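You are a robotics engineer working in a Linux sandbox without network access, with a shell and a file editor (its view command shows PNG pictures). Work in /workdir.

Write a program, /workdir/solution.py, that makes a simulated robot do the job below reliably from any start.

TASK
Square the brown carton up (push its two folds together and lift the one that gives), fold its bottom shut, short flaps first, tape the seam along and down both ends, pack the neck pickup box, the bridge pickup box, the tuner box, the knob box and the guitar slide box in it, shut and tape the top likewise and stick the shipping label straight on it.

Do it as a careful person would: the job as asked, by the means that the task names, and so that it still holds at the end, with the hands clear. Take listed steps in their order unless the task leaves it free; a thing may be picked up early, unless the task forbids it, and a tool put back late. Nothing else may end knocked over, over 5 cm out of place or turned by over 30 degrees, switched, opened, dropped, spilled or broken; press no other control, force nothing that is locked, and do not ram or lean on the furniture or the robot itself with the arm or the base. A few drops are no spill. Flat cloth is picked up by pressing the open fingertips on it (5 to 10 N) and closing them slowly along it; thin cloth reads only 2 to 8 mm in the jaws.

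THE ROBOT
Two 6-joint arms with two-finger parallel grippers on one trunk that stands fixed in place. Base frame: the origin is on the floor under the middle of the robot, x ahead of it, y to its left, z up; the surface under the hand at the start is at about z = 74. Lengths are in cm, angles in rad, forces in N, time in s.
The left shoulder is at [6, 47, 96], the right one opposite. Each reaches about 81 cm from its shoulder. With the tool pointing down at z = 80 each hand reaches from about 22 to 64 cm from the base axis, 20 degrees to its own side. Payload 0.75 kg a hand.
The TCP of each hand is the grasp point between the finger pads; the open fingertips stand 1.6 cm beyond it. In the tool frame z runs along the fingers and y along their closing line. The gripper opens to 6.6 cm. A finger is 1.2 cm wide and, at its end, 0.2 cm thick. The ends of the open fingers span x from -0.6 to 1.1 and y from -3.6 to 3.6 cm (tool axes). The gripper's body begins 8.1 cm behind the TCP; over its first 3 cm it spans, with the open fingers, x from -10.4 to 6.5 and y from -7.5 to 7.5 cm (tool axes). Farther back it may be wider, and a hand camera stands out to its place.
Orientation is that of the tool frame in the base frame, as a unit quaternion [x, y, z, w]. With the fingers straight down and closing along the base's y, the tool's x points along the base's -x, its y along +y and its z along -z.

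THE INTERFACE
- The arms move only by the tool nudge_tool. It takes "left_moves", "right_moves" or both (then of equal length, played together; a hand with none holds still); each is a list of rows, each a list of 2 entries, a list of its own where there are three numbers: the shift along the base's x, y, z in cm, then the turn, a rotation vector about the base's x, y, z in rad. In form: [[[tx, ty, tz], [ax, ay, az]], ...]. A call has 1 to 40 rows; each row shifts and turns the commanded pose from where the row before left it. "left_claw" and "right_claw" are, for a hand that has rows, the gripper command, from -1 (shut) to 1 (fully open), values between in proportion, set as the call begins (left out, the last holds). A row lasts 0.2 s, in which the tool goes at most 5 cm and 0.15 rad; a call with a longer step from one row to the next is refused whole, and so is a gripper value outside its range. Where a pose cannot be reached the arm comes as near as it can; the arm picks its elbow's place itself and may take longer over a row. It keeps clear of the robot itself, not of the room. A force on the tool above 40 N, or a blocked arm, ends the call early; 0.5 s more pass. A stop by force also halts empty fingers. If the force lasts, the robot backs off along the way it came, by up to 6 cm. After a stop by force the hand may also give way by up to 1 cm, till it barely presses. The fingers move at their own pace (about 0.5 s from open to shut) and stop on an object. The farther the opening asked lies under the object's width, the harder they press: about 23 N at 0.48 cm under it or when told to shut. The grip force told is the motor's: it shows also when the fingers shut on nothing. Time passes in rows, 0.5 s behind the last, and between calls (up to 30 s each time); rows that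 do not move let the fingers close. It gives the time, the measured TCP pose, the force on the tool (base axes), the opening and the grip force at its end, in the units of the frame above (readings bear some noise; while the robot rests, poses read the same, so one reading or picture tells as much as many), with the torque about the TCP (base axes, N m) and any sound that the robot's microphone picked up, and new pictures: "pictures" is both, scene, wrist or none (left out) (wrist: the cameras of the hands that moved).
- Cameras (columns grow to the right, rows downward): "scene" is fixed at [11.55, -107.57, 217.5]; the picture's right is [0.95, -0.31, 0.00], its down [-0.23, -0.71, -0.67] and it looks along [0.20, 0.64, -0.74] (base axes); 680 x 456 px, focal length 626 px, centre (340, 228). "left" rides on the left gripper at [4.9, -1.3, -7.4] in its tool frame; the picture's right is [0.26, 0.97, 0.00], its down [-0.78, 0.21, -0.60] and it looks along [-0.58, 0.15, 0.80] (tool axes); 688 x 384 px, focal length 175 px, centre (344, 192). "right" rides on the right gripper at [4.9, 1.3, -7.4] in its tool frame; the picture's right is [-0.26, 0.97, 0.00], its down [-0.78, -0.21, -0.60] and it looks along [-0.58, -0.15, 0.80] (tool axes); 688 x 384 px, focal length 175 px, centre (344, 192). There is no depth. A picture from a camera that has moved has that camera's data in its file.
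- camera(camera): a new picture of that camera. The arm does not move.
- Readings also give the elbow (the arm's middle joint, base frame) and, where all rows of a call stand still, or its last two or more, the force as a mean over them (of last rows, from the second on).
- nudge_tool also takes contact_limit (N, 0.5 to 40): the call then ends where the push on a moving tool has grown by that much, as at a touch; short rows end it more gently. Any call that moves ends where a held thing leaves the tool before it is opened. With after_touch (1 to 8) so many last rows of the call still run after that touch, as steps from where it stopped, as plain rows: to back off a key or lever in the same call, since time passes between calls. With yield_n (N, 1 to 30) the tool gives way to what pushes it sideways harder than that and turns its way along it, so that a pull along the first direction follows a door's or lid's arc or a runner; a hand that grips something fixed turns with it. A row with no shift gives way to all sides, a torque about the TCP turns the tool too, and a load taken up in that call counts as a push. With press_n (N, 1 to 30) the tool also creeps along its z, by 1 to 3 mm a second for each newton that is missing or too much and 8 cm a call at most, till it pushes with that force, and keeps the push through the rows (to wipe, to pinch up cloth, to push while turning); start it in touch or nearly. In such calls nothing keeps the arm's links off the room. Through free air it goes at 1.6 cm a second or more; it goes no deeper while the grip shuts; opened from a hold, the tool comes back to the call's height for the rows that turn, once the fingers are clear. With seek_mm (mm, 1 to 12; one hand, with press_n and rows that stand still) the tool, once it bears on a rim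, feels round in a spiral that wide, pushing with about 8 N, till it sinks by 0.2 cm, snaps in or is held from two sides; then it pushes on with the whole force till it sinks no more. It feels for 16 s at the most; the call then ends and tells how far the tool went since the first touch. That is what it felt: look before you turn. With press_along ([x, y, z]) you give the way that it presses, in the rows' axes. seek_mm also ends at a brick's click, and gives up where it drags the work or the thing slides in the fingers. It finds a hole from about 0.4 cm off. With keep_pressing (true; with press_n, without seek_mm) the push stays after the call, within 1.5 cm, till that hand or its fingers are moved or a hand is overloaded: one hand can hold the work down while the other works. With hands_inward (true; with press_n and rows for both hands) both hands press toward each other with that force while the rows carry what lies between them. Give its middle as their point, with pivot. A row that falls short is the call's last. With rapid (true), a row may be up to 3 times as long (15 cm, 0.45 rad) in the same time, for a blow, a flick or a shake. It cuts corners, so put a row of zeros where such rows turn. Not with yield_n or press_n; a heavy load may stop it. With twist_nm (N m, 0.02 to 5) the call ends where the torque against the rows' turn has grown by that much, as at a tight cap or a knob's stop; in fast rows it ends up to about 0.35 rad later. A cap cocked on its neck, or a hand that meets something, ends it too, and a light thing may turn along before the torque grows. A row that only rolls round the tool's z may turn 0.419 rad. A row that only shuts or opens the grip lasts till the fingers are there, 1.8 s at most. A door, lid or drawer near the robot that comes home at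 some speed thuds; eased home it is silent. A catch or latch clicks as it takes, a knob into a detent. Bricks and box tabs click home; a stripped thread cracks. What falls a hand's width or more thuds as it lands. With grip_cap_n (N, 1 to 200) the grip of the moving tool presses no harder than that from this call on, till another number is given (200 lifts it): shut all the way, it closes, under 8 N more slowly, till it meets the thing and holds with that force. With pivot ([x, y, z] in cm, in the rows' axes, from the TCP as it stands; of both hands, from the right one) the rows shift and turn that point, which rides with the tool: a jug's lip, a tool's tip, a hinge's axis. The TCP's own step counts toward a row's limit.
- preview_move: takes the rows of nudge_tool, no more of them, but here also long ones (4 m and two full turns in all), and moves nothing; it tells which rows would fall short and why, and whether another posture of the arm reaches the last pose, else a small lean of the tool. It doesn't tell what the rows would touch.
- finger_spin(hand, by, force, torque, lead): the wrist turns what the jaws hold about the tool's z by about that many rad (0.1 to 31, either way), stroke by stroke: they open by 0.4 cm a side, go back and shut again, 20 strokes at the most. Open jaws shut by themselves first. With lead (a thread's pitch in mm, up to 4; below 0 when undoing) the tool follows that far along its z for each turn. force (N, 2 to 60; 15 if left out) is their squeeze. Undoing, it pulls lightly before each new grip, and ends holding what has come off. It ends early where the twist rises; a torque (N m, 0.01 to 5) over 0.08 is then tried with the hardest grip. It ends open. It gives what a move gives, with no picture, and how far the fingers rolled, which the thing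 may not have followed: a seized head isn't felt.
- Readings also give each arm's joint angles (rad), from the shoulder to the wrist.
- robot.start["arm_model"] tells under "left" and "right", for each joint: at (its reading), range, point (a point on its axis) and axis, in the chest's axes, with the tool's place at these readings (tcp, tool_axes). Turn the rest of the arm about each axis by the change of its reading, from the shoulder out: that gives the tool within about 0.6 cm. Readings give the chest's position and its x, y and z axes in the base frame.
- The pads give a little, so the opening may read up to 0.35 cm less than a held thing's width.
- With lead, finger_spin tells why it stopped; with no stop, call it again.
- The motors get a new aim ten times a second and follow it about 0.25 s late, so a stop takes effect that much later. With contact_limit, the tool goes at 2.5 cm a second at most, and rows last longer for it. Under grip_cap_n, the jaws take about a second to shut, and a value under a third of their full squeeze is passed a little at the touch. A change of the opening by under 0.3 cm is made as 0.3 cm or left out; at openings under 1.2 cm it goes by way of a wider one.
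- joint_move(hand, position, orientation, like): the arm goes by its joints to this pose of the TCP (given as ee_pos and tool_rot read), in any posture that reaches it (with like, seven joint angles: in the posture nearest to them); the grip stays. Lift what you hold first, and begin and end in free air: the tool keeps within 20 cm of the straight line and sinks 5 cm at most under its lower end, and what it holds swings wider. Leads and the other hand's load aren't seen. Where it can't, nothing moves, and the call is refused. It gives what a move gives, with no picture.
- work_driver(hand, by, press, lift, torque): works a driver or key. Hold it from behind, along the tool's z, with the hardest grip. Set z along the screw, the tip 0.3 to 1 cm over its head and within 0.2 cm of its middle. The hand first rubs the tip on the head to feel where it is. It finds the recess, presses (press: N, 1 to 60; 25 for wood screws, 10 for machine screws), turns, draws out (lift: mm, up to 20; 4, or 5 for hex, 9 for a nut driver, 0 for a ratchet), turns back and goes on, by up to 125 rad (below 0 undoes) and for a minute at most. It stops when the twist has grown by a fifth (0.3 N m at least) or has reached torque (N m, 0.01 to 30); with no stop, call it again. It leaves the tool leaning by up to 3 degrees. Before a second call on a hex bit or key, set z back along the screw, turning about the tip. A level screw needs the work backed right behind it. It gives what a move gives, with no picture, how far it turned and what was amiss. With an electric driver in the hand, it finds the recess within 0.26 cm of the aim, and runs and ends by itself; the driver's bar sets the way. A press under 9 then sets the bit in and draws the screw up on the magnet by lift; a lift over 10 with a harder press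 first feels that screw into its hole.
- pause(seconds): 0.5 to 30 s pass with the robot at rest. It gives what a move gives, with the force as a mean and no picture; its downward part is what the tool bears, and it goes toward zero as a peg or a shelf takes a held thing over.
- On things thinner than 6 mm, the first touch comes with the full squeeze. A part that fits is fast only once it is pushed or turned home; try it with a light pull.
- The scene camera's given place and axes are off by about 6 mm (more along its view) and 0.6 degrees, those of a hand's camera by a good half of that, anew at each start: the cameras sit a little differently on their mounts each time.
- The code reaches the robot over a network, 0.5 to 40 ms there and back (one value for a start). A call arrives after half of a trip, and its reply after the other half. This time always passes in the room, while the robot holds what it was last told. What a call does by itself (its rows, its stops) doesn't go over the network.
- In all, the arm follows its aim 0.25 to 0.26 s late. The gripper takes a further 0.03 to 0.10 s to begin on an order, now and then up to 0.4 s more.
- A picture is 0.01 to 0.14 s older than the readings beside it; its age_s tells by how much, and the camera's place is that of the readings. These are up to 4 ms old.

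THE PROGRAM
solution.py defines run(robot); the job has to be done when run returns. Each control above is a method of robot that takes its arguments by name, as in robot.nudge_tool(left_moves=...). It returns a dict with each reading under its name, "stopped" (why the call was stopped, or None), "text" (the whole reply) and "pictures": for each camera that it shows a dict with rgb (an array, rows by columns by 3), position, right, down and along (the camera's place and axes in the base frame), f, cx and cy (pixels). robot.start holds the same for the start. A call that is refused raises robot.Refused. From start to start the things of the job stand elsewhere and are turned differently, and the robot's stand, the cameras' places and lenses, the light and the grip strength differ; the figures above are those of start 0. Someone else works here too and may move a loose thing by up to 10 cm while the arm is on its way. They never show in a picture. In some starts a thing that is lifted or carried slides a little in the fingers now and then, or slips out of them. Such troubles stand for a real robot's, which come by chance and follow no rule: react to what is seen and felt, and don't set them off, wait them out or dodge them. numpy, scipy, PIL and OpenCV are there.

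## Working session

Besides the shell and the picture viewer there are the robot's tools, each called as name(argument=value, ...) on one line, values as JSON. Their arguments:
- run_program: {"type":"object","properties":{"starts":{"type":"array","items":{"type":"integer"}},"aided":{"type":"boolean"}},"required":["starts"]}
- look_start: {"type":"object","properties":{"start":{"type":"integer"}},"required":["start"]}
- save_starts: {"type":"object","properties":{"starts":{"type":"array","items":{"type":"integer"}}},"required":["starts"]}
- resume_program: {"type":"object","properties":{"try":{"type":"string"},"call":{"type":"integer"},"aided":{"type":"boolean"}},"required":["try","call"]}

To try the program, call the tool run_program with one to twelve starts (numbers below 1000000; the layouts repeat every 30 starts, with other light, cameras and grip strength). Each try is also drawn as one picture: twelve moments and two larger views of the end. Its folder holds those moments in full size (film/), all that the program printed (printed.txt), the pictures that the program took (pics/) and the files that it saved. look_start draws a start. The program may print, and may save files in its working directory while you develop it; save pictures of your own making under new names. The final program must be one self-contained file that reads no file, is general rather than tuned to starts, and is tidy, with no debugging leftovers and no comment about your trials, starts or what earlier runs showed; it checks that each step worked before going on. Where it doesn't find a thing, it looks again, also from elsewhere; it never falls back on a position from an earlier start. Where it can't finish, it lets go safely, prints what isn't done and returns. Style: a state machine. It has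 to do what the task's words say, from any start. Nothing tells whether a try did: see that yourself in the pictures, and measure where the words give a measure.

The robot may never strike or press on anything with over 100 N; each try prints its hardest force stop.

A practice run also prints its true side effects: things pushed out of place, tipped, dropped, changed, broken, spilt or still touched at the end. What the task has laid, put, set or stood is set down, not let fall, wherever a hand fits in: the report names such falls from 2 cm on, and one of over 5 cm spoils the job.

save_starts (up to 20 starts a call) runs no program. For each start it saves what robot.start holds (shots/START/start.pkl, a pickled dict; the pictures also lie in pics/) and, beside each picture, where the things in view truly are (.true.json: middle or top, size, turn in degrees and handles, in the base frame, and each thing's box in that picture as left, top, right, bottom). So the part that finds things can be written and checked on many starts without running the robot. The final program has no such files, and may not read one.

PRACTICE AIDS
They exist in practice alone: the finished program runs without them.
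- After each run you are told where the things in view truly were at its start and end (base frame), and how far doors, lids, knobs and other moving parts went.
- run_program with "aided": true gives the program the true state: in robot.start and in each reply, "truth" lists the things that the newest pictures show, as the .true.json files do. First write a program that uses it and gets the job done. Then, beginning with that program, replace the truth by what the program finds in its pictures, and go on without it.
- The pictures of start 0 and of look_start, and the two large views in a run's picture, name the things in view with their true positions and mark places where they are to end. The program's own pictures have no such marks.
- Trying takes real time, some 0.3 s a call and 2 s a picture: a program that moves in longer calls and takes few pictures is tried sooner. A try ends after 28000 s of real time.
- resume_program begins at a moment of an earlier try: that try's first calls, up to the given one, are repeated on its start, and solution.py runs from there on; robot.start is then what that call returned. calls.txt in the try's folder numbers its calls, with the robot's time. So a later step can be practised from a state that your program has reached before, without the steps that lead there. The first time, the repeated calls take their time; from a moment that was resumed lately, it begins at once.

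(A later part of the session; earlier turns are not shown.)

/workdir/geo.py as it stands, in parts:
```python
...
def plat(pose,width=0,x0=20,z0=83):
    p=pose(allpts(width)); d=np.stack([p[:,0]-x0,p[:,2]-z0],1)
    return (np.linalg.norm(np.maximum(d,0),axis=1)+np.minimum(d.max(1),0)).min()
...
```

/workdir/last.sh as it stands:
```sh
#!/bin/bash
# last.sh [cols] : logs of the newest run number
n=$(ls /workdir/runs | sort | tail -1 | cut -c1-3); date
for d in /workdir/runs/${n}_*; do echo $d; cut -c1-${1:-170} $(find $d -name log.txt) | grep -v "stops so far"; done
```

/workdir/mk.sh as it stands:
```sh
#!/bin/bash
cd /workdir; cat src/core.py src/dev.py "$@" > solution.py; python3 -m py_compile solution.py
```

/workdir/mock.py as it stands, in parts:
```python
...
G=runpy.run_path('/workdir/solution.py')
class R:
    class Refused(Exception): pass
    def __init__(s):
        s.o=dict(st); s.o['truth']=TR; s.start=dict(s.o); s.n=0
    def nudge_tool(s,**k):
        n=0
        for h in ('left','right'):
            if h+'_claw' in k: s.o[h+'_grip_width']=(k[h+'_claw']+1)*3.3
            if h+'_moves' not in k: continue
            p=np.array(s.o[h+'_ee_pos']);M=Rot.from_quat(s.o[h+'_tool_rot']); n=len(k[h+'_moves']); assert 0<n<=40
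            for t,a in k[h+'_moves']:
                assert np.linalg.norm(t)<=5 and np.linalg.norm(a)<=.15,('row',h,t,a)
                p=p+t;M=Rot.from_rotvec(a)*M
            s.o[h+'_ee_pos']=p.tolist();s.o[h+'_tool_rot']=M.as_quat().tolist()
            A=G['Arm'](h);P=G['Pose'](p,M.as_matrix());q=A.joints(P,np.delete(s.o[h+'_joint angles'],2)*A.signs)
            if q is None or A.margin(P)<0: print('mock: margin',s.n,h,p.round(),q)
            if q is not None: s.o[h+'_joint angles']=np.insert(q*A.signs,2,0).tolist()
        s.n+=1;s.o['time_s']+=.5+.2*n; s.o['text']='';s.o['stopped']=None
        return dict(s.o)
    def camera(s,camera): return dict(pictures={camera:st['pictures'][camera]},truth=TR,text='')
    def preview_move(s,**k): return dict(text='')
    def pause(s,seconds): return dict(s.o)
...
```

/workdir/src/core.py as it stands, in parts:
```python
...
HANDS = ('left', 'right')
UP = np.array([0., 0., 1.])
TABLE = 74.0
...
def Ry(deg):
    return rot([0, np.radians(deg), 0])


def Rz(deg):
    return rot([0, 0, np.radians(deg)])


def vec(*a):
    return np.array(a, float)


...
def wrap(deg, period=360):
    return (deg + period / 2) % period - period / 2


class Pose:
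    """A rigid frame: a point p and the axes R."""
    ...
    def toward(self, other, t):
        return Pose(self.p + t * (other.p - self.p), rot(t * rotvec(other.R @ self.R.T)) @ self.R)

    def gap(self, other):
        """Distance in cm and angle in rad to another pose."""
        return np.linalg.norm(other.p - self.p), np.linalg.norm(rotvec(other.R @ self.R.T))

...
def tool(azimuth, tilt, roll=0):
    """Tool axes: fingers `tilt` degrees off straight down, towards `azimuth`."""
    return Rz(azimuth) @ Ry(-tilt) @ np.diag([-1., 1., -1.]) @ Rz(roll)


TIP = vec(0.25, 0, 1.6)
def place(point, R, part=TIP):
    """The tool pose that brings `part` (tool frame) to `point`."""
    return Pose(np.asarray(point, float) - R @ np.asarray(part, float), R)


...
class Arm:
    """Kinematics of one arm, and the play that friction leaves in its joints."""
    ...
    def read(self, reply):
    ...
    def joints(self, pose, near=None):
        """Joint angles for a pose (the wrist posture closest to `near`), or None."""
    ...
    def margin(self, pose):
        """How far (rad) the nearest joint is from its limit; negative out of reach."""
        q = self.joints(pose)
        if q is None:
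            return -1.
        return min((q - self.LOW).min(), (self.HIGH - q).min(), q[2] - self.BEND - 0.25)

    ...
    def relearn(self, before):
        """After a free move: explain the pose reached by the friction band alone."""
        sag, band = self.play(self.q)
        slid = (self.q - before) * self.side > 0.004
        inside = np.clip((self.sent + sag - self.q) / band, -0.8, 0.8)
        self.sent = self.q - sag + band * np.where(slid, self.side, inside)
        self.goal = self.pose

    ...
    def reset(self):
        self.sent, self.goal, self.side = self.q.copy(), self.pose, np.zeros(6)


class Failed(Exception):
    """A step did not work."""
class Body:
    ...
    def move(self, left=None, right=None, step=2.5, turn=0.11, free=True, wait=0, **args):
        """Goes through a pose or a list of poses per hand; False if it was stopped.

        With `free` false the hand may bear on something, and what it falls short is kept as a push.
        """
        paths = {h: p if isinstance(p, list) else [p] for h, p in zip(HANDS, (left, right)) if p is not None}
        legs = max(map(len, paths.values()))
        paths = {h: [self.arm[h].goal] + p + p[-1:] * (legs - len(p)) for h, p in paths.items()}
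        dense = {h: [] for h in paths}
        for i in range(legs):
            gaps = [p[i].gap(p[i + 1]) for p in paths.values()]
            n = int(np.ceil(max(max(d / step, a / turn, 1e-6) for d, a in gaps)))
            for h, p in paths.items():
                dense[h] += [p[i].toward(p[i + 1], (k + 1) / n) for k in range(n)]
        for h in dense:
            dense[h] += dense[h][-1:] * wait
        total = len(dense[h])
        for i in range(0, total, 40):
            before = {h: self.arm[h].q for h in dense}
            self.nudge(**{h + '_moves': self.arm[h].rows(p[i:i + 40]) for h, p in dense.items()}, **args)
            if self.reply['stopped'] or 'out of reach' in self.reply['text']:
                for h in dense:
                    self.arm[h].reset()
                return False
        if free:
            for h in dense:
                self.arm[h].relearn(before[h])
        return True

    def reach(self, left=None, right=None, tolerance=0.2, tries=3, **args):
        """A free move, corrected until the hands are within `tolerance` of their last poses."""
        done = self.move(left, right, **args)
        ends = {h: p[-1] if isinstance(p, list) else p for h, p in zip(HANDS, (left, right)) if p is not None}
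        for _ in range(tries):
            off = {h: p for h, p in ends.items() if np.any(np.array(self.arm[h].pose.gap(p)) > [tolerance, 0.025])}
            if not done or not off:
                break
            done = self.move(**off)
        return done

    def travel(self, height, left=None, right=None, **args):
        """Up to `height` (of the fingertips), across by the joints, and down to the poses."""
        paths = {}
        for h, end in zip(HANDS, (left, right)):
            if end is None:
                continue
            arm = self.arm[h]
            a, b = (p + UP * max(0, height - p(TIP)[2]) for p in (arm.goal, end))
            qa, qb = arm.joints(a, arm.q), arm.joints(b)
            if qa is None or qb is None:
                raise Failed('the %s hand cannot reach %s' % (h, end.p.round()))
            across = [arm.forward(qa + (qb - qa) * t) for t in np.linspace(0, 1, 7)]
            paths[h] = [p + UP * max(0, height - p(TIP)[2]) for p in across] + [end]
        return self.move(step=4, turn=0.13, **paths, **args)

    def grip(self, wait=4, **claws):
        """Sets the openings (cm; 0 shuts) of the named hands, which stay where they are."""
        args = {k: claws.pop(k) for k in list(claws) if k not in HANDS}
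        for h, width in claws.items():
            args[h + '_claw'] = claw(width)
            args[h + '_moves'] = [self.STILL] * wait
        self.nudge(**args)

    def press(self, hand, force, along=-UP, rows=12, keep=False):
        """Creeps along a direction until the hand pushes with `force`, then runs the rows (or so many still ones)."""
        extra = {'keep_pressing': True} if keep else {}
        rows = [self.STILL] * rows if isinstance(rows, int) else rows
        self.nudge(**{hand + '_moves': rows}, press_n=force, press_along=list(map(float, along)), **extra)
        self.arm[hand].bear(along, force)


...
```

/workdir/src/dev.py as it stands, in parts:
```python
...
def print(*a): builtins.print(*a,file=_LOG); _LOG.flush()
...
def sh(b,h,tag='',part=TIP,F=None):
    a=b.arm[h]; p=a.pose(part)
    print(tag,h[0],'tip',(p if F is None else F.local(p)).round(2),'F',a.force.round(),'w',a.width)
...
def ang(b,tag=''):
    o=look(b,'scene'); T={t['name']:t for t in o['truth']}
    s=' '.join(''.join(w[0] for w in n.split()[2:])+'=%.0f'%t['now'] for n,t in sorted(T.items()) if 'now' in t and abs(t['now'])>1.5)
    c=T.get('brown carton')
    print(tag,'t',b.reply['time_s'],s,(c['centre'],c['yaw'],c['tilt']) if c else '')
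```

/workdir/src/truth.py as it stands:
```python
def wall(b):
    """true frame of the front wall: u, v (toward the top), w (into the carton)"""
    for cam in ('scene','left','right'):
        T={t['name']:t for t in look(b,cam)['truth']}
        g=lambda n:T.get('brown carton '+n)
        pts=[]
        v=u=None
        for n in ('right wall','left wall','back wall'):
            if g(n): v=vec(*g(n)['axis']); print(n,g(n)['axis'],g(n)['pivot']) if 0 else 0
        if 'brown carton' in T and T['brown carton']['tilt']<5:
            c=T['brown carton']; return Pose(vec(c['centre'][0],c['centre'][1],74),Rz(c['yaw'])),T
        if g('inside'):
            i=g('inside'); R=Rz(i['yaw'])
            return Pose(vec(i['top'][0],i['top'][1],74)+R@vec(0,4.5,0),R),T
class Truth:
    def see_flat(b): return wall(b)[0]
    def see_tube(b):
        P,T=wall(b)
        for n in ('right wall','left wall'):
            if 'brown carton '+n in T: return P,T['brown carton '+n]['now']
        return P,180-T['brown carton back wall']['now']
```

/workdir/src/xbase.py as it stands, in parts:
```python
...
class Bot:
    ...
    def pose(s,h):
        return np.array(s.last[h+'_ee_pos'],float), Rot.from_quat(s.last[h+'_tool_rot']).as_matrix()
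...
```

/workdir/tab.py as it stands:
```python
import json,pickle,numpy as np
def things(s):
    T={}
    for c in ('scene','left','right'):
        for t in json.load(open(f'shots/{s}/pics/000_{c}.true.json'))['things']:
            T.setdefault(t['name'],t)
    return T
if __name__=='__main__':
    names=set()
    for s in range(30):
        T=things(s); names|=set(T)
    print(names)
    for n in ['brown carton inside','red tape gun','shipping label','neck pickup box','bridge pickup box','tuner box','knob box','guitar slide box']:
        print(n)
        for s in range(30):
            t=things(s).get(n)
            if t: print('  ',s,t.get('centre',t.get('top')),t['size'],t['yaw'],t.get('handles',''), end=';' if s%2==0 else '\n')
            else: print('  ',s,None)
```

```bash
cd /workdir; python3 - <<'E'
s=open('src/core.py').read()
s=s.replace('''        """Goes through a pose or a list of poses per hand; False if it was stopped.
''','''        """Goes through a pose or a list of poses per hand.
''')
s=s.replace('''                    self.arm[h].reset()
                return False
''','''                    self.arm[h].reset()
                raise Failed(self.reply['stopped'] or 'a pose is out of reach')
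''').replace('''                self.arm[h].relearn(before[h])
        return True
''','''                self.arm[h].relearn(before[h])
''').replace("        done = self.move(left, right, **args)\n","        self.move(left, right, **args)\n").replace('''            if not done or not off:
                break
            done = self.move(**off)
        return done
''','''            if not off:
                break
            self.move(**off)
''').replace("        return self.move(step=4, turn=0.13, **paths, **args)","        self.move(step=4, turn=0.13, **paths, **args)")
open('src/core.py','w').write(s)
m=open('mock.py').read()
m=m.replace("G=runpy","sys.path.insert(0,'/workdir'); import geo\nG=runpy")
m=m.replace('''                p=p+t;M=Rot.from_rotvec(a)*M
''','''                p=p+t;M=Rot.from_rotvec(a)*M
                P=geo.Pose(p,M.as_matrix()); A=geo.Arm(h); w=s.o[h+'_grip_width']; q0=s.q.get(h,np.delete(s.o[h+'_joint angles'],2)*A.signs); q=A.joints(P,q0)
                if q is None: warn(s.n,h,'reach',p); continue
                s.q[h]=q
                if min((q-A.LOW).min(),(A.HIGH-q).min())<.08 or q[2]<.42: warn(s.n,h,'limit',p,q)
                if abs(q-q0).max()>.45: warn(s.n,h,'fast joint',p,q)
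                if geo.plat(P,w,16,83)<1.5: warn(s.n,h,'platform',p,geo.plat(P,w,16,83))
''').replace("s.n=0\n","s.n=0; s.q={}\n").replace("class R:","W=set()\ndef warn(n,h,k,*a):\n    if (n,h,k) not in W: W.add((n,h,k)); import traceback; print('mock:',k,h,[f'{f.name}:{f.lineno}' for f in traceback.extract_stack() if 'solution' in f.filename][1:3],*a)\nclass R:")
m=m.replace("            if q is None or A.margin(P)<0: print('mock: margin',s.n,h,p.round(),q)\n","            q=s.q.get(h)\n")
open('mock.py','w').write(m)
E
cat > src/square.py <<'E'


# ---------------------------------------------------------------- the job

LONG, WIDE, DEEP, FLAP = 22.0, 16.0, 10.1, 8.0
LOWER = vec(0.25, -3.3, 1.6)
REST = {'left': place((36, 36, 102), tool(-25, 10, 0)), 'right': place((36, -32, 102), tool(25, 10, 0))}


class Squaring:
    def centre_flat(self):
        P = self.see_flat()
        middle = Pose((8, 0, 0))
        now = P @ middle
        want = Pose((max(now.p[0], 48.5), now.p[1], TABLE), Rz(-90))
        if now.gap(want)[0] < 1 and abs(wrap(want.yaw - now.yaw)) < 7:
            return
        left = lambda u, w: place((u, 0, w), tool(25, 12, 0))
        right = lambda u, w: place((u, 0, w), tool(155, 18, 100))
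        self.travel(86, left=now @ left(-21.5, 1.5), right=now @ right(21, 1.5), left_claw=-1, right_claw=-1)
        self.press('left', 5)
        self.press('right', 5)
        wl, wr = (self.arm[h].pose(TIP)[2] - TABLE + .25 for h in HANDS)
        self.move(left=now @ left(-21.5, wl), right=now @ right(21, wr))
        left, right = left(-18.6, wl), right(18.2, wr + .2)
        self.move(left=now @ left, right=now @ right, step=.6, free=False); sh(self,'left',F=now); sh(self,'right',F=now)
        path = [now.toward(want, t) for t in np.linspace(0, 1, 6)[1:]]
        self.move(left=[p @ left for p in path], right=[p @ right for p in path], step=.8, free=False)
        self.move(left=want @ (left + (-2.5, 0, 1)), right=want @ (right + (2.5, 0, 1)))
        print('drag', want.p - now.p, self.see_flat()(middle.p) - want.p); ang(self)

    def open_tube(self):
        P = self.see_flat()
        U, V, Y = P.R[:, 0], P.R[:, 1], P.yaw + 90
        pin, lift = tool(Y, 46, 90), tool(Y + 70, 20, 105)
        self.travel(86, left=place(P(2, -3, 2.5), pin), right=place(P(28.5, -3, 1.5), lift, LOWER), left_claw=-1, right_claw=1)
        self.press('left', 5); sh(self,'left','touch',F=P)
        low = self.left.pose(TIP)[2] - TABLE - 1.1
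        self.press('right', 5); sh(self,'right','touch',LOWER,P)
        floor = self.right.pose(LOWER)[2] - TABLE
        self.move(left=[place(P(2, -3, low + 3), pin), place(P(2, -14.6, low + 3), pin)], right=place(P(28.5, -3, floor + .3), lift, LOWER))
        self.reach(left=place(P(2, -14.6, low + .7), pin), tolerance=.15); sh(self,'left',F=P)
        self.move(left=place(P(2, -12, low + .7), pin), step=.5); sh(self,'left',F=P)
        self.press('left', 12, keep=True, rows=8); sh(self,'left','pin',F=P)
        P = self.see_flat()

        def arc(a):
            R = tool(Y + 70 - a * .15, 20 + min(30, a), 105)
            return place(P(vec(11, -3, floor) + Ry(-a) @ vec(15.5, 0, 0)), R, LOWER - [0, 0, min(1.8, a / 12)])
        self.move(right=arc(0) + UP * .2 - U * .3, step=.5, free=False); ang(self)
        self.move(right=[arc(a) for a in (5, 10, 15, 20, 30, 45)], step=.7, free=False); ang(self,'45')
        self.move(right=[arc(a) for a in (60, 75, 90)], step=.7, free=False); ang(self,'top')
        self.move(right=[arc(a) for a in (75, 60, 45, 35)], step=.7, free=False)
        self.move(right=self.right.goal + U * 4 + UP * 3, left=[self.left.goal + UP - V, place(P(2, -15.5, 7), pin)]); ang(self,'rest')

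    def shift_tube(self):
        P, angle = self.see_tube()
        assert angle > 35
        U, Y = P.R[:, 0], P.yaw + 90
        push = tool(Y - 90, 15, 0)
        far = P.p[1] - 1.5
        self.travel(92, right=place((40, -28, 95), tool(40, 20, 60)), left=place(P(-11.5, 0, 6), push))
        self.grip(left=6.6)
        self.reach(left=place(P(-11.5, 0, 1.2), push)); ang(self)
        self.move(left=place(P(-10 + far, 0, 1.2), push), step=.8); ang(self)
        self.move(left=self.left.goal - U * 3 + UP * 3); ang(self,'shifted')

    def overbend(self, top=150):
        P, angle = self.see_tube()
        assert angle > 35
        U, V, Y = P.R[:, 0], P.R[:, 1], P.yaw + 90
        pin, push = tool(Y, 46, 90), tool(Y + 55, 52, 90)

        def arc(a):
            return place(P(vec(11, -3, 0) + Ry(-a) @ vec(13.5, 0, -.3)), push)
        self.travel(94, left=place(P(0, -15.5, 9), pin), right=arc(angle - 15) + U * 3, left_claw=-1, right_claw=-1)
        self.move(left=place(P(0, -11, 1.8), pin), right=arc(angle - 15))
        self.press('left', 12, keep=True); sh(self,'left','pin',F=P); ang(self)
        self.move(right=[arc(a) for a in np.linspace(angle - 15, top, 20)], step=1., free=False); sh(self,'right',F=P); ang(self,top)
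        self.move(right=[arc(a) for a in np.linspace(top, 110, 8)], step=.8, free=False)
        self.move(right=[arc(a) for a in np.linspace(110, 70, 8)], step=.4, free=False); ang(self,'rest')
        self.move(right=self.right.goal + U * 3, left=[self.left.goal + UP - V, place(P(0, -15.5, 9), pin)]); ang(self,'free')
E
cat > src/r1.py <<'E'
class Job(Truth,Squaring,Body): pass
def run(robot):
    b=Job(robot)
    try:
        b.travel(95,right=REST['right'])
        b.centre_flat(); b.open_tube(); b.shift_tube(); b.overbend()
    except (Failed,AssertionError) as e: print('FAILED',repr(e)); ang(b)
E
./mk.sh src/square.py src/truth.py src/r1.py; python3 mock.py 7; python3 mock.py 13; tail -3 /tmp/mock/log.txt
```

```text
mock ok 16 calls 39 s
mock: platform left ['open_tube:378', 'move:242'] [28.19  4.66 78.92] 0.28887464122917095
mock: platform left ['open_tube:379', 'reach:253'] [26.03  4.37 77.21] -1.8612995093493936
mock: platform left ['open_tube:379', 'reach:259'] [25.86  3.19 77.95] -1.357751664188532
mock: platform left ['open_tube:379', 'reach:259'] [26.23  5.17 74.62] -1.630190485934314
mock: platform left ['open_tube:379', 'reach:259'] [25.87  3.19 77.94] -1.3565273573416334
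mock: platform left ['open_tube:380', 'move:242'] [26.46  3.86 77.46] -1.4318638202445033
mock: platform left ['open_tube:381', 'press:288'] [28.63  6.15 74.62] -0.17224472114404676
mock: platform left ['open_tube:391', 'move:242'] [28.18  5.39 76.55] 0.2842664501699801
mock ok 23 calls 56 s
rest t 55.900000000000006 bw=178 lw=2 ([39.8, 12.2, 74.2], -68.0, 0)
FAILED AssertionError()
 t 55.900000000000006 bw=178 lw=2 ([39.8, 12.2, 74.2], -68.0, 0)
```

run_program(starts=[7,8,13], aided=true)

```text
start 7: the program ran to its end; ended at 38 s after 23 calls; force stops 0; side effects: none; picture: runs/035_start7/film.png
truly, at the start (base frame, cm): neck pickup box middle [34.3, 33.8, 75.8], turned -113.0 degrees; brown carton inside top [44.3, 14.0, 82.3], turned -90.0 degrees; bridge pickup box middle [49.5, 39.4, 75.8], turned 130.0 degrees; tuner box middle [37.9, 51.3, 75.7], turned 65.0 degrees; knob box middle [52.6, 52.6, 75.3], turned -135.0 degrees; guitar slide box middle [56.0, -43.1, 75.5], turned 74.0 degrees; shipping label middle [59.3, 38.0, 81.5], turned -90.0 degrees; brown carton back bottom flap middle [39.7, -2.0, 75.1], turned to 0.0 degrees (shut 90.0, open 0.0); brown carton right bottom flap middle [40.1, -5.0, 74.5], turned to -0.0 degrees (shut 90.0, open 0.0); brown carton front bottom flap middle [39.7, 14.0, 74.2], turned to 0.0 degrees (shut 90.0, open 0.0); brown carton left bottom flap middle [40.1, 17.0, 74.8], turned to 0.0 degrees (shut 90.0, open 0.0); brown carton back wall middle [48.8, -2.0, 75.1], turned to 178.0 degrees (shut 90.0, open 0.0); brown carton right wall middle [48.8, -5.0, 74.5], turned to 2.0 degrees (shut 90.0, open 0.0); brown carton left wall middle [48.8, 17.0, 74.8], turned to 2.0 degrees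 (shut 90.0, open 0.0); brown carton back top flap middle [57.9, -2.0, 75.1], turned to 0.0 degrees (shut 90.0, open 0.0); brown carton right top flap middle [57.5, -5.0, 74.5], turned to -0.0 degrees (shut 90.0, open 0.0)
truly, at the end (base frame, cm): neck pickup box middle [34.3, 33.8, 75.8], turned -113.0 degrees; brown carton inside top [45.8, 14.5, 82.4], turned -90.0 degrees; bridge pickup box middle [49.5, 39.4, 75.8], turned 130.0 degrees; tuner box middle [37.9, 51.3, 75.7], turned 65.0 degrees; knob box middle [52.6, 52.6, 75.3], turned -135.0 degrees; guitar slide box middle [56.0, -43.1, 75.5], turned 74.0 degrees; shipping label middle [59.3, 38.0, 81.5], turned -90.0 degrees; brown carton left bottom flap middle [41.5, 18.7, 78.7], turned to 0.5 degrees (shut 90.0, open 0.0); brown carton front bottom flap middle [41.1, 14.5, 74.2], turned to -0.2 degrees (shut 90.0, open 0.0); brown carton right wall middle [50.3, -3.4, 78.4], turned to 31.4 degrees (shut 90.0, open 0.0); brown carton back bottom flap middle [41.2, 0.8, 82.9], turned to 0.0 degrees (shut 90.0, open 0.0); brown carton back wall middle [50.3, 0.9, 82.9], turned to 148.6 degrees (shut 90.0, open 0.0); brown carton right bottom flap middle [41.6, -3.4, 78.4], turned to -0.0 degrees (shut 90.0, open 0.0); brown carton right top flap middle [59.1, -3.4, 78.4], turned to -0.0 degrees (shut 90.0, open 0.0); red tape gun middle [51.2, -24.3, 76.9], turned 5.0 degrees; brown carton left wall middle [50.2, 18.8, 78.7], turned to 31.4 degrees (shut 90.0, open 0.0)
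truly, parts that move: brown carton back bottom flap turns from 90 (shut) to 0 (open) degrees: 0 at the start, 0 to 0 on the way, 0 at the end; brown carton right bottom flap turns from 90 (shut) to 0 (open) degrees: -0 at the start, -0 to -0 on the way, -0 at the end; brown carton front bottom flap turns from 90 (shut) to 0 (open) degrees: 0 at the start, -0.2 to 0.2 on the way, -0.2 at the end; brown carton left bottom flap turns from 90 (shut) to 0 (open) degrees: 0 at the start, -0.3 to 0.5 on the way, 0.5 at the end; brown carton back wall turns from 90 (shut) to 0 (open) degrees: 178 at the start, 87 to 178 on the way, 148.6 at the end; brown carton right wall turns from 90 (shut) to 0 (open) degrees: 2 at the start, 2 to 93 on the way, 31.4 at the end; brown carton left wall turns from 90 (shut) to 0 (open) degrees: 2 at the start, 2 to 93 on the way, 31.4 at the end; brown carton back top flap turns from 90 (shut) to 0 (open) degrees: 0 at the start, 0 to 0 on the way, 0 at the end

start 8: the program ran to its end; ended at 26 s after 14 calls; force stops 0; side effects: none; picture: runs/035_start8/film.png
truly, at the start (base frame, cm): brown carton middle [33.1, 14.1, 74.2], turned -93.0 degrees; neck pickup box middle [30.2, 41.0, 75.8], turned -123.0 degrees; brown carton inside top [28.6, 14.3, 82.3], turned -93.0 degrees; bridge pickup box middle [41.4, 40.6, 75.8], turned -59.0 degrees; tuner box middle [31.4, 54.5, 75.7], turned 59.0 degrees; knob box middle [42.5, 60.3, 75.3], turned 175.0 degrees; guitar slide box middle [43.1, -33.6, 75.5], turned -19.0 degrees; shipping label middle [51.9, 43.7, 81.5], turned -75.0 degrees; brown carton back wall middle [32.2, -1.9, 75.1], turned to 178.0 degrees (shut 90.0, open 0.0); brown carton back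 bottom flap middle [23.1, -1.4, 75.1], turned to 0.0 degrees (shut 90.0, open 0.0); brown carton back top flap middle [41.3, -2.4, 75.1], turned to 0.0 degrees (shut 90.0, open 0.0); brown carton front bottom flap middle [23.9, 14.5, 74.2], turned to 0.0 degrees (shut 90.0, open 0.0); brown carton left wall middle [33.2, 17.1, 74.8], turned to 2.0 degrees (shut 90.0, open 0.0); brown carton left bottom flap middle [24.5, 17.5, 74.8], turned to 0.0 degrees (shut 90.0, open 0.0); brown carton front top flap middle [42.2, 13.6, 74.2], turned to 0.0 degrees (shut 90.0, open 0.0); brown carton left top flap middle [42.0, 16.6, 74.8], turned to 0.0 degrees (shut 90.0, open 0.0)
truly, at the end (base frame, cm): brown carton middle [33.1, 13.6, 74.2], turned -93.0 degrees; neck pickup box middle [30.2, 41.0, 75.8], turned -123.0 degrees; bridge pickup box middle [41.4, 40.6, 75.8], turned -59.0 degrees; tuner box middle [31.4, 54.5, 75.7], turned 59.0 degrees; knob box middle [42.5, 60.3, 75.3], turned 175.0 degrees; guitar slide box middle [43.1, -33.6, 75.5], turned -19.0 degrees; shipping label middle [51.9, 43.7, 81.5], turned -75.0 degrees; brown carton left wall middle [33.3, 16.6, 74.8], turned to 2.0 degrees (shut 90.0, open 0.0); brown carton front bottom flap middle [24.0, 14.1, 74.2], turned to 0.0 degrees (shut 90.0, open 0.0); brown carton left bottom flap middle [24.6, 17.1, 74.8], turned to 0.0 degrees (shut 90.0, open 0.0); brown carton back wall middle [32.2, -2.4, 75.1], turned to 178.0 degrees (shut 90.0, open 0.0); brown carton back bottom flap middle [23.1, -1.9, 75.1], turned to 0.0 degrees (shut 90.0, open 0.0); brown carton left top flap middle [42.0, 16.1, 74.8], turned to 0.0 degrees (shut 90.0, open 0.0); brown carton front top flap middle [42.2, 13.0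, 74.2], turned to 0.0 degrees (shut 90.0, open 0.0); brown carton back top flap middle [41.3, -2.9, 75.1], turned to 0.0 degrees (shut 90.0, open 0.0); red tape gun middle [47.1, -20.5, 76.9], turned -13.0 degrees
truly, parts that move: brown carton back wall turns from 90 (shut) to 0 (open) degrees: 178 at the start, 178 to 178 on the way, 178 at the end; brown carton back bottom flap turns from 90 (shut) to 0 (open) degrees: 0 at the start, 0 to 0 on the way, 0 at the end; brown carton back top flap turns from 90 (shut) to 0 (open) degrees: 0 at the start, 0 to 0 on the way, 0 at the end; brown carton front bottom flap turns from 90 (shut) to 0 (open) degrees: 0 at the start, 0 to 0 on the way, 0 at the end; brown carton left wall turns from 90 (shut) to 0 (open) degrees: 2 at the start, 2 to 2 on the way, 2 at the end; brown carton left bottom flap turns from 90 (shut) to 0 (open) degrees: 0 at the start, 0 to 0 on the way, 0 at the end; brown carton front top flap turns from 90 (shut) to 0 (open) degrees: 0 at the start, 0 to 0 on the way, 0 at the end; brown carton left top flap turns from 90 (shut) to 0 (open) degrees: 0 at the start, 0 to 0 on the way, 0 at the end

start 13: the program ran to its end; ended at 33 s after 18 calls; force stops 0; side effects: none; picture: runs/035_start13/film.png
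truly, at the start (base frame, cm): brown carton middle [39.8, 12.2, 74.2], turned -68.0 degrees; neck pickup box middle [36.7, 33.6, 75.8], turned 142.0 degrees; brown carton inside top [35.7, 10.6, 82.3], turned -68.0 degrees; bridge pickup box middle [64.9, 24.3, 75.8], turned -85.0 degrees; tuner box middle [44.2, 49.3, 75.7], turned -145.0 degrees; knob box middle [31.8, 54.3, 75.3], turned -176.0 degrees; guitar slide box middle [62.1, -40.9, 75.5], turned 134.0 degrees; shipping label middle [55.0, 39.7, 81.5], turned -83.0 degrees; brown carton front bottom flap middle [31.4, 8.8, 74.2], turned to 0.0 degrees (shut 90.0, open 0.0); brown carton left bottom flap middle [30.6, 11.8, 74.8], turned to 0.0 degrees (shut 90.0, open 0.0); brown carton back bottom flap middle [37.4, -6.0, 75.1], turned to 0.0 degrees (shut 90.0, open 0.0); brown carton right bottom flap middle [38.9, -8.6, 74.5], turned to -0.0 degrees (shut 90.0, open 0.0); brown carton left wall middle [38.7, 15.0, 74.8], turned to 2.0 degrees (shut 90.0, open 0.0); brown carton back wall middle [45.9, -2.6, 75.1], turned to 178.0 degrees (shut 90.0, open 0.0); brown carton left top flap middle [46.8, 18.3, 74.8], turned to 0.0 degrees (shut 90.0, open 0.0); brown carton front top flap middle [48.3, 15.7, 74.2], turned to 0.0 degrees (shut 90.0, open 0.0)
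truly, at the end (base frame, cm): brown carton middle [45.4, 12.1, 74.2], turned -83.0 degrees; neck pickup box middle [36.7, 33.6, 75.8], turned 142.0 degrees; brown carton inside top [41.0, 11.5, 82.3], turned -83.0 degrees; bridge pickup box middle [64.9, 24.3, 75.8], turned -85.0 degrees; tuner box middle [44.2, 49.3, 75.7], turned -145.0 degrees; knob box middle [31.8, 54.3, 75.3], turned -176.0 degrees; guitar slide box middle [62.1, -40.9, 75.5], turned 134.0 degrees; shipping label middle [55.0, 39.7, 81.5], turned -83.0 degrees; brown carton front bottom flap middle [36.4, 10.9, 74.2], turned to 0.0 degrees (shut 90.0, open 0.0); brown carton left bottom flap middle [36.4, 14.0, 74.8], turned to 0.0 degrees (shut 90.0, open 0.0); brown carton back wall middle [47.4, -3.8, 75.1], turned to 178.0 degrees (shut 90.0, open 0.0); brown carton right bottom flap middle [39.1, -7.9, 74.5], turned to -0.0 degrees (shut 90.0, open 0.0); red tape gun middle [48.5, -28.5, 76.9], turned -2.0 degrees; brown carton back bottom flap middle [38.4, -4.9, 75.1], turned to 0.0 degrees (shut 90.0, open 0.0); brown carton back top flap middle [56.5, -2.6, 75.1], turned to 0.0 degrees (shut 90.0, open 0.0); brown carton left wall middle [45.1, 15.1, 74.8], turned to 2.0 degrees (shut 90.0, open 0.0)
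truly, parts that move: brown carton front bottom flap turns from 90 (shut) to 0 (open) degrees: 0 at the start, 0 to 0 on the way, 0 at the end; brown carton left bottom flap turns from 90 (shut) to 0 (open) degrees: 0 at the start, 0 to 0 on the way, 0 at the end; brown carton back bottom flap turns from 90 (shut) to 0 (open) degrees: 0 at the start, 0 to 0 on the way, 0 at the end; brown carton right bottom flap turns from 90 (shut) to 0 (open) degrees: -0 at the start, -0 to -0 on the way, -0 at the end; brown carton left wall turns from 90 (shut) to 0 (open) degrees: 2 at the start, 2 to 2 on the way, 2 at the end; brown carton back wall turns from 90 (shut) to 0 (open) degrees: 178 at the start, 178 to 178 on the way, 178 at the end; brown carton left top flap turns from 90 (shut) to 0 (open) degrees: 0 at the start, 0 to 0 on the way, 0 at the end; brown carton front top flap turns from 90 (shut) to 0 (open) degrees: 0 at the start, 0 to 0.1 on the way, 0.1 at the end
```

```bash
cd /workdir; ./last.sh
```

```text
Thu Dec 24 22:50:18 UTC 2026
/workdir/runs/035_start13
 l tip [-19.29   0.16   0.38] F [-10.  11.   7.] w 0.0
 r tip [19.29  0.16 -0.2 ] F [-8. -9.  3.] w 0.0
drag [5.7 0.  0. ] [-2.13 -0.62  0.  ]
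 t 20.9 bw=178 lw=2 ([45.4, 12.1, 74.2], -83.0, 0)
touch l tip [ 2.3  -2.95  0.99] F [-4.  5.  9.] w 0.0
touch r tip [28.61 -3.11 -0.36] F [-3. -3.  7.] w 6.59
  TXT ["left hand out of reach, approached as far as the arm can: row 1 (row 1: the arm would meet the robot's body; short by 0.8 cm and 0.0 rad)"]
FAILED Failed('a pose is out of reach')
 t 33.4 bw=178 lw=2 ([45.4, 12.1, 74.2], -83.0, 0)
/workdir/runs/035_start7
touch l tip [ 2.08 -2.78  1.09] F [-2.  4.  6.] w 0.0
touch r tip [28.58 -3.62  0.17] F [-2. -3.  6.] w 6.6
 l tip [  2.02 -14.57   0.62] F [-2.  5.  5.] w 0.0
 l tip [  2.05 -12.27   0.46] F [-3.  6.  4.] w 0.0
pin l tip [  2.1  -12.14   0.19] F [-9.  8. 12.] w 0.0
 t 23.0 bw=178 lw=2 
45 t 27.3 bw=137 lw=43 
top t 31.5 bw=87 lw=93 rw=93 
rest t 38.1 bw=149 lw=31 
FAILED AssertionError()
 t 38.1 bw=149 lw=31 
/workdir/runs/035_start8
 l tip [-18.83  -0.05   0.22] F [-5.  4.  4.] w 0.0
 r tip [18.52  0.36  4.24] F [-5. -6.  3.] w 0.0
drag [15.82  0.    0.  ] [-15.82  -0.5    0.  ]
 t 22.1 bw=178 lw=2 ([33.1, 13.6, 74.2], -93.0, 0)
  TXT ["left hand out of reach, approached as far as the arm can: row 17 (row 17: the arm would meet the robot's body; short by 2.6 cm and 0.0 rad)"]
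FAILED Failed('a pose is out of reach')
 t 26.0 bw=178 lw=2 ([33.1, 13.6, 74.2], -93.0, 0)
```

```bash
cd /workdir; ls; ls src runs | head -100; cat src/core.py
```

```text
__pycache__
c.py
cat2.py
geo.py
last.sh
log.txt
mk.sh
mock.py
mont.py
pics
runs
shots
solution.py
src
start0
tab.py
top.py
util.py
runs:
003_start2
004_start0
005_start0
006_start0
007_start0
008_start0
009_start0
010_start0
011_start0
012_start9
013_start9
014_start9
015_start0
016_start0
017_start0
018_start0
018_start17
018_start9
019_start0
020_start0
021_start0
022_start0
023_start0
024_start9
025_start9
026_start9
027_start9
028_start9
029_start7
030_start7
031_start7
032_start7
033_start7
034_start13
034_start7
034_start8
035_start13
035_start7
035_start8

src:
core.py
dev.py
e1.py
e10.py
e11.py
e12.py
e13.py
e14.py
e15.py
e16.py
e2.py
e3.py
e4.py
e5.py
e6.py
e7.py
e8.py
e9.py
gunx.py
r1.py
square.py
truth.py
xbase.py
xkin.py
import numpy as np
import cv2
from scipy.optimize import least_squares
from scipy.spatial.transform import Rotation

HANDS = ('left', 'right')
UP = np.array([0., 0., 1.])
TABLE = 74.0


# ---------------------------------------------------------------- geometry

def rot(v):
    return Rotation.from_rotvec(v).as_matrix()


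def rotvec(R):
    return Rotation.from_matrix(R).as_rotvec()


def Rx(deg):
    return rot([np.radians(deg), 0, 0])


def Ry(deg):
    return rot([0, np.radians(deg), 0])


def Rz(deg):
    return rot([0, 0, np.radians(deg)])


def vec(*a):
    return np.array(a, float)


def unit(v):
    return np.asarray(v, float) / np.linalg.norm(v)


def heading(v):
    return np.degrees(np.arctan2(v[1], v[0]))


def wrap(deg, period=360):
    return (deg + period / 2) % period - period / 2


class Pose:
    """A rigid frame: a point p and the axes R."""

    def __init__(self, p=(0, 0, 0), R=np.eye(3)):
        self.p, self.R = np.array(p, float), np.array(R, float)

    def __matmul__(self, other):
        return Pose(self.p + self.R @ other.p, self.R @ other.R)

    def __call__(self, *x):
        return np.asarray(x[0] if len(x) == 1 else x, float) @ self.R.T + self.p

    def __add__(self, shift):
        return Pose(self.p + shift, self.R)

    def __sub__(self, shift):
        return Pose(self.p - shift, self.R)

    def inv(self):
        return Pose(-self.R.T @ self.p, self.R.T)

    def local(self, x):
        return (np.asarray(x, float) - self.p) @ self.R

    def toward(self, other, t):
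        return Pose(self.p + t * (other.p - self.p), rot(t * rotvec(other.R @ self.R.T)) @ self.R)

    def gap(self, other):
        """Distance in cm and angle in rad to another pose."""
        return np.linalg.norm(other.p - self.p), np.linalg.norm(rotvec(other.R @ self.R.T))

    @property
    def yaw(self):
        return heading(self.R[:, 0])


def tool(azimuth, tilt, roll=0):
    """Tool axes: fingers `tilt` degrees off straight down, towards `azimuth`."""
    return Rz(azimuth) @ Ry(-tilt) @ np.diag([-1., 1., -1.]) @ Rz(roll)


TIP = vec(0.25, 0, 1.6)


def place(point, R, part=TIP):
    """The tool pose that brings `part` (tool frame) to `point`."""
    return Pose(np.asarray(point, float) - R @ np.asarray(part, float), R)


# ---------------------------------------------------------------- the arms

class Arm:
    """Kinematics of one arm, and the play that friction leaves in its joints."""
    UPPER, FORE, HAND, BEND = 30.59, 30.0, 19.98, 0.1965
    LOW = vec(-3.054, -1.815, 0.035, -3.054, -1.83, -3.054)
    HIGH = vec(3.054, 1.2217, 3.106, 3.054, 2.199, 3.054)

    def __init__(self, name):
        self.name = name
        self.shoulder = vec(6, 47 if name == 'left' else -47, 96)
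        self.signs = vec(-1, 1, 1, -1, 1, -1) if name == 'left' else np.ones(6)
        self.q = self.sent = self.pose = self.goal = None

    def read(self, reply):
        self.pose = Pose(reply[self.name + '_ee_pos'],
                         Rotation.from_quat(reply[self.name + '_tool_rot']).as_matrix())
        told = np.delete(reply[self.name + '_joint angles'], 2) * self.signs
        q = self.joints(self.pose, told)
        self.q = told if q is None else q
        self.width = reply[self.name + '_grip_width']
        self.force = np.array(reply[self.name + '_wrist_force'])

    def forward(self, q):
        a, b, base = q[1] + self.BEND, q[1] + q[2], rot([0, 0, q[0]])
        wrist = self.shoulder + base @ (self.UPPER * vec(np.sin(a), 0, np.cos(a))
                                        + self.FORE * vec(np.sin(b), 0, np.cos(b)))
        R = base @ rot([0, b, 0]) @ rot([0, 0, q[3]]) @ rot([0, q[4], 0]) @ rot([0, 0, q[5]])
        return Pose(wrist + self.HAND * R[:, 2], R)

    def joints(self, pose, near=None):
        """Joint angles for a pose (the wrist posture closest to `near`), or None."""
        w = pose.p - self.HAND * pose.R[:, 2] - self.shoulder
        c = (w @ w - self.UPPER ** 2 - self.FORE ** 2) / (2 * self.UPPER * self.FORE)
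        if abs(c) > 1:
            return None
        yaw, e = np.arctan2(w[1], w[0]), np.arccos(c)
        a = np.arctan2(np.hypot(w[0], w[1]), w[2]) - np.arctan2(self.FORE * np.sin(e), self.UPPER + self.FORE * c)
        M = (rot([0, 0, yaw]) @ rot([0, a + e, 0])).T @ pose.R
        q = vec(yaw, a - self.BEND, e + self.BEND, np.arctan2(M[1, 2], M[0, 2]),
                np.arccos(np.clip(M[2, 2], -1, 1)), np.arctan2(M[2, 1], -M[2, 0]))
        if near is None:
            return q
        flipped = q * [1, 1, 1, 1, -1, 1] + [0, 0, 0, np.pi, 0, np.pi]
        both = [near + wrap(x - near, 2 * np.pi) for x in (q, flipped)]
        return min(both, key=lambda x: np.abs(x - near).sum())

    def margin(self, pose):
        """How far (rad) the nearest joint is from its limit; negative out of reach."""
        q = self.joints(pose)
        if q is None:
            return -1.
        return min((q - self.LOW).min(), (self.HIGH - q).min(), q[2] - self.BEND - 0.25)

    def play(self, q):
        """Per joint: the sag under gravity and half the width of the friction band."""
        a = np.sin(q[1] + self.BEND)
        return vec(0, 22 * a - 6, 4, 0, 2, 0) * 1e-3, vec(3, 7 + 9.5 * abs(a), 7, 3, 3, 3) * 1e-3

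    def rows(self, poses):
        """Rows that lead the tool through `poses`, each joint led past its friction."""
        sag, band = self.play(self.q)
        q = anchor = self.joints(self.goal, self.q)
        side = np.clip((self.sent + sag - q) / band, -1, 1)
        last, rows = self.forward(self.sent), []
        for pose in poses:
            q = self.joints(pose, q)
            if q is None:
                raise Failed('the %s hand cannot reach %s' % (self.name, pose.p.round()))
            moved = np.abs(q - anchor) > 0.002
            side = np.where(moved, np.sign(q - anchor), side)
            anchor = np.where(moved, q, anchor)
            sag, band = self.play(q)
            self.sent = q - sag + side * band
            aim = self.forward(self.sent)
            rows.append([(aim.p - last.p).tolist(), rotvec(aim.R @ last.R.T).tolist()])
            last = aim
        self.goal, self.side = poses[-1], side
        return rows

    def relearn(self, before):
        """After a free move: explain the pose reached by the friction band alone."""
        sag, band = self.play(self.q)
        slid = (self.q - before) * self.side > 0.004
        inside = np.clip((self.sent + sag - self.q) / band, -0.8, 0.8)
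        self.sent = self.q - sag + band * np.where(slid, self.side, inside)
        self.goal = self.pose

    def bear(self, along, force):
        """After a press: the command lies beyond the friction band, in the pressing direction."""
        sag, band = self.play(self.q)
        J = np.array([self.forward(self.q + 1e-3 * e).p - self.forward(self.q).p for e in np.eye(6)]) * 10
        torque = J @ unit(along) * force
        self.side = np.clip(torque / 0.5, -1, 1)
        self.sent, self.goal = self.q - sag + band * self.side, self.pose

    def reset(self):
        self.sent, self.goal, self.side = self.q.copy(), self.pose, np.zeros(6)


class Failed(Exception):
    """A step did not work."""


class Body:
    """Both arms, moved by target poses."""
    STILL = [[0, 0, 0], [0, 0, 0]]

    def __init__(self, robot):
        self.robot = robot
        self.arm = {h: Arm(h) for h in HANDS}
        self.left, self.right = self.arm['left'], self.arm['right']
        self.take(robot.start)
        for arm in self.arm.values():
            arm.reset()

    def take(self, reply):
        self.reply = reply
        for arm in self.arm.values():
            arm.read(reply)
        return reply

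    def nudge(self, **args):
        return self.take(self.robot.nudge_tool(**args))

    def move(self, left=None, right=None, step=2.5, turn=0.11, free=True, wait=0, **args):
        """Goes through a pose or a list of poses per hand.

        With `free` false the hand may bear on something, and what it falls short is kept as a push.
        """
        paths = {h: p if isinstance(p, list) else [p] for h, p in zip(HANDS, (left, right)) if p is not None}
        legs = max(map(len, paths.values()))
        paths = {h: [self.arm[h].goal] + p + p[-1:] * (legs - len(p)) for h, p in paths.items()}
        dense = {h: [] for h in paths}
        for i in range(legs):
            gaps = [p[i].gap(p[i + 1]) for p in paths.values()]
            n = int(np.ceil(max(max(d / step, a / turn, 1e-6) for d, a in gaps)))
            for h, p in paths.items():
                dense[h] += [p[i].toward(p[i + 1], (k + 1) / n) for k in range(n)]
        for h in dense:
            dense[h] += dense[h][-1:] * wait
        total = len(dense[h])
        for i in range(0, total, 40):
            before = {h: self.arm[h].q for h in dense}
            self.nudge(**{h + '_moves': self.arm[h].rows(p[i:i + 40]) for h, p in dense.items()}, **args)
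            if self.reply['stopped'] or 'out of reach' in self.reply['text']:
                for h in dense:
                    self.arm[h].reset()
                raise Failed(self.reply['stopped'] or 'a pose is out of reach')
        if free:
            for h in dense:
                self.arm[h].relearn(before[h])

    def reach(self, left=None, right=None, tolerance=0.2, tries=3, **args):
        """A free move, corrected until the hands are within `tolerance` of their last poses."""
        self.move(left, right, **args)
        ends = {h: p[-1] if isinstance(p, list) else p for h, p in zip(HANDS, (left, right)) if p is not None}
        for _ in range(tries):
            off = {h: p for h, p in ends.items() if np.any(np.array(self.arm[h].pose.gap(p)) > [tolerance, 0.025])}
            if not off:
                break
            self.move(**off)

    def travel(self, height, left=None, right=None, **args):
        """Up to `height` (of the fingertips), across by the joints, and down to the poses."""
        paths = {}
        for h, end in zip(HANDS, (left, right)):
            if end is None:
                continue
            arm = self.arm[h]
            a, b = (p + UP * max(0, height - p(TIP)[2]) for p in (arm.goal, end))
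            qa, qb = arm.joints(a, arm.q), arm.joints(b)
            if qa is None or qb is None:
                raise Failed('the %s hand cannot reach %s' % (h, end.p.round()))
            across = [arm.forward(qa + (qb - qa) * t) for t in np.linspace(0, 1, 7)]
            paths[h] = [p + UP * max(0, height - p(TIP)[2]) for p in across] + [end]
        self.move(step=4, turn=0.13, **paths, **args)

    def grip(self, wait=4, **claws):
        """Sets the openings (cm; 0 shuts) of the named hands, which stay where they are."""
        args = {k: claws.pop(k) for k in list(claws) if k not in HANDS}
        for h, width in claws.items():
            args[h + '_claw'] = claw(width)
            args[h + '_moves'] = [self.STILL] * wait
        self.nudge(**args)

    def press(self, hand, force, along=-UP, rows=12, keep=False):
        """Creeps along a direction until the hand pushes with `force`, then runs the rows (or so many still ones)."""
        extra = {'keep_pressing': True} if keep else {}
        rows = [self.STILL] * rows if isinstance(rows, int) else rows
        self.nudge(**{hand + '_moves': rows}, press_n=force, press_along=list(map(float, along)), **extra)
        self.arm[hand].bear(along, force)


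def claw(width):
    return float(np.clip(width / 3.3 - 1, -1, 1))
```

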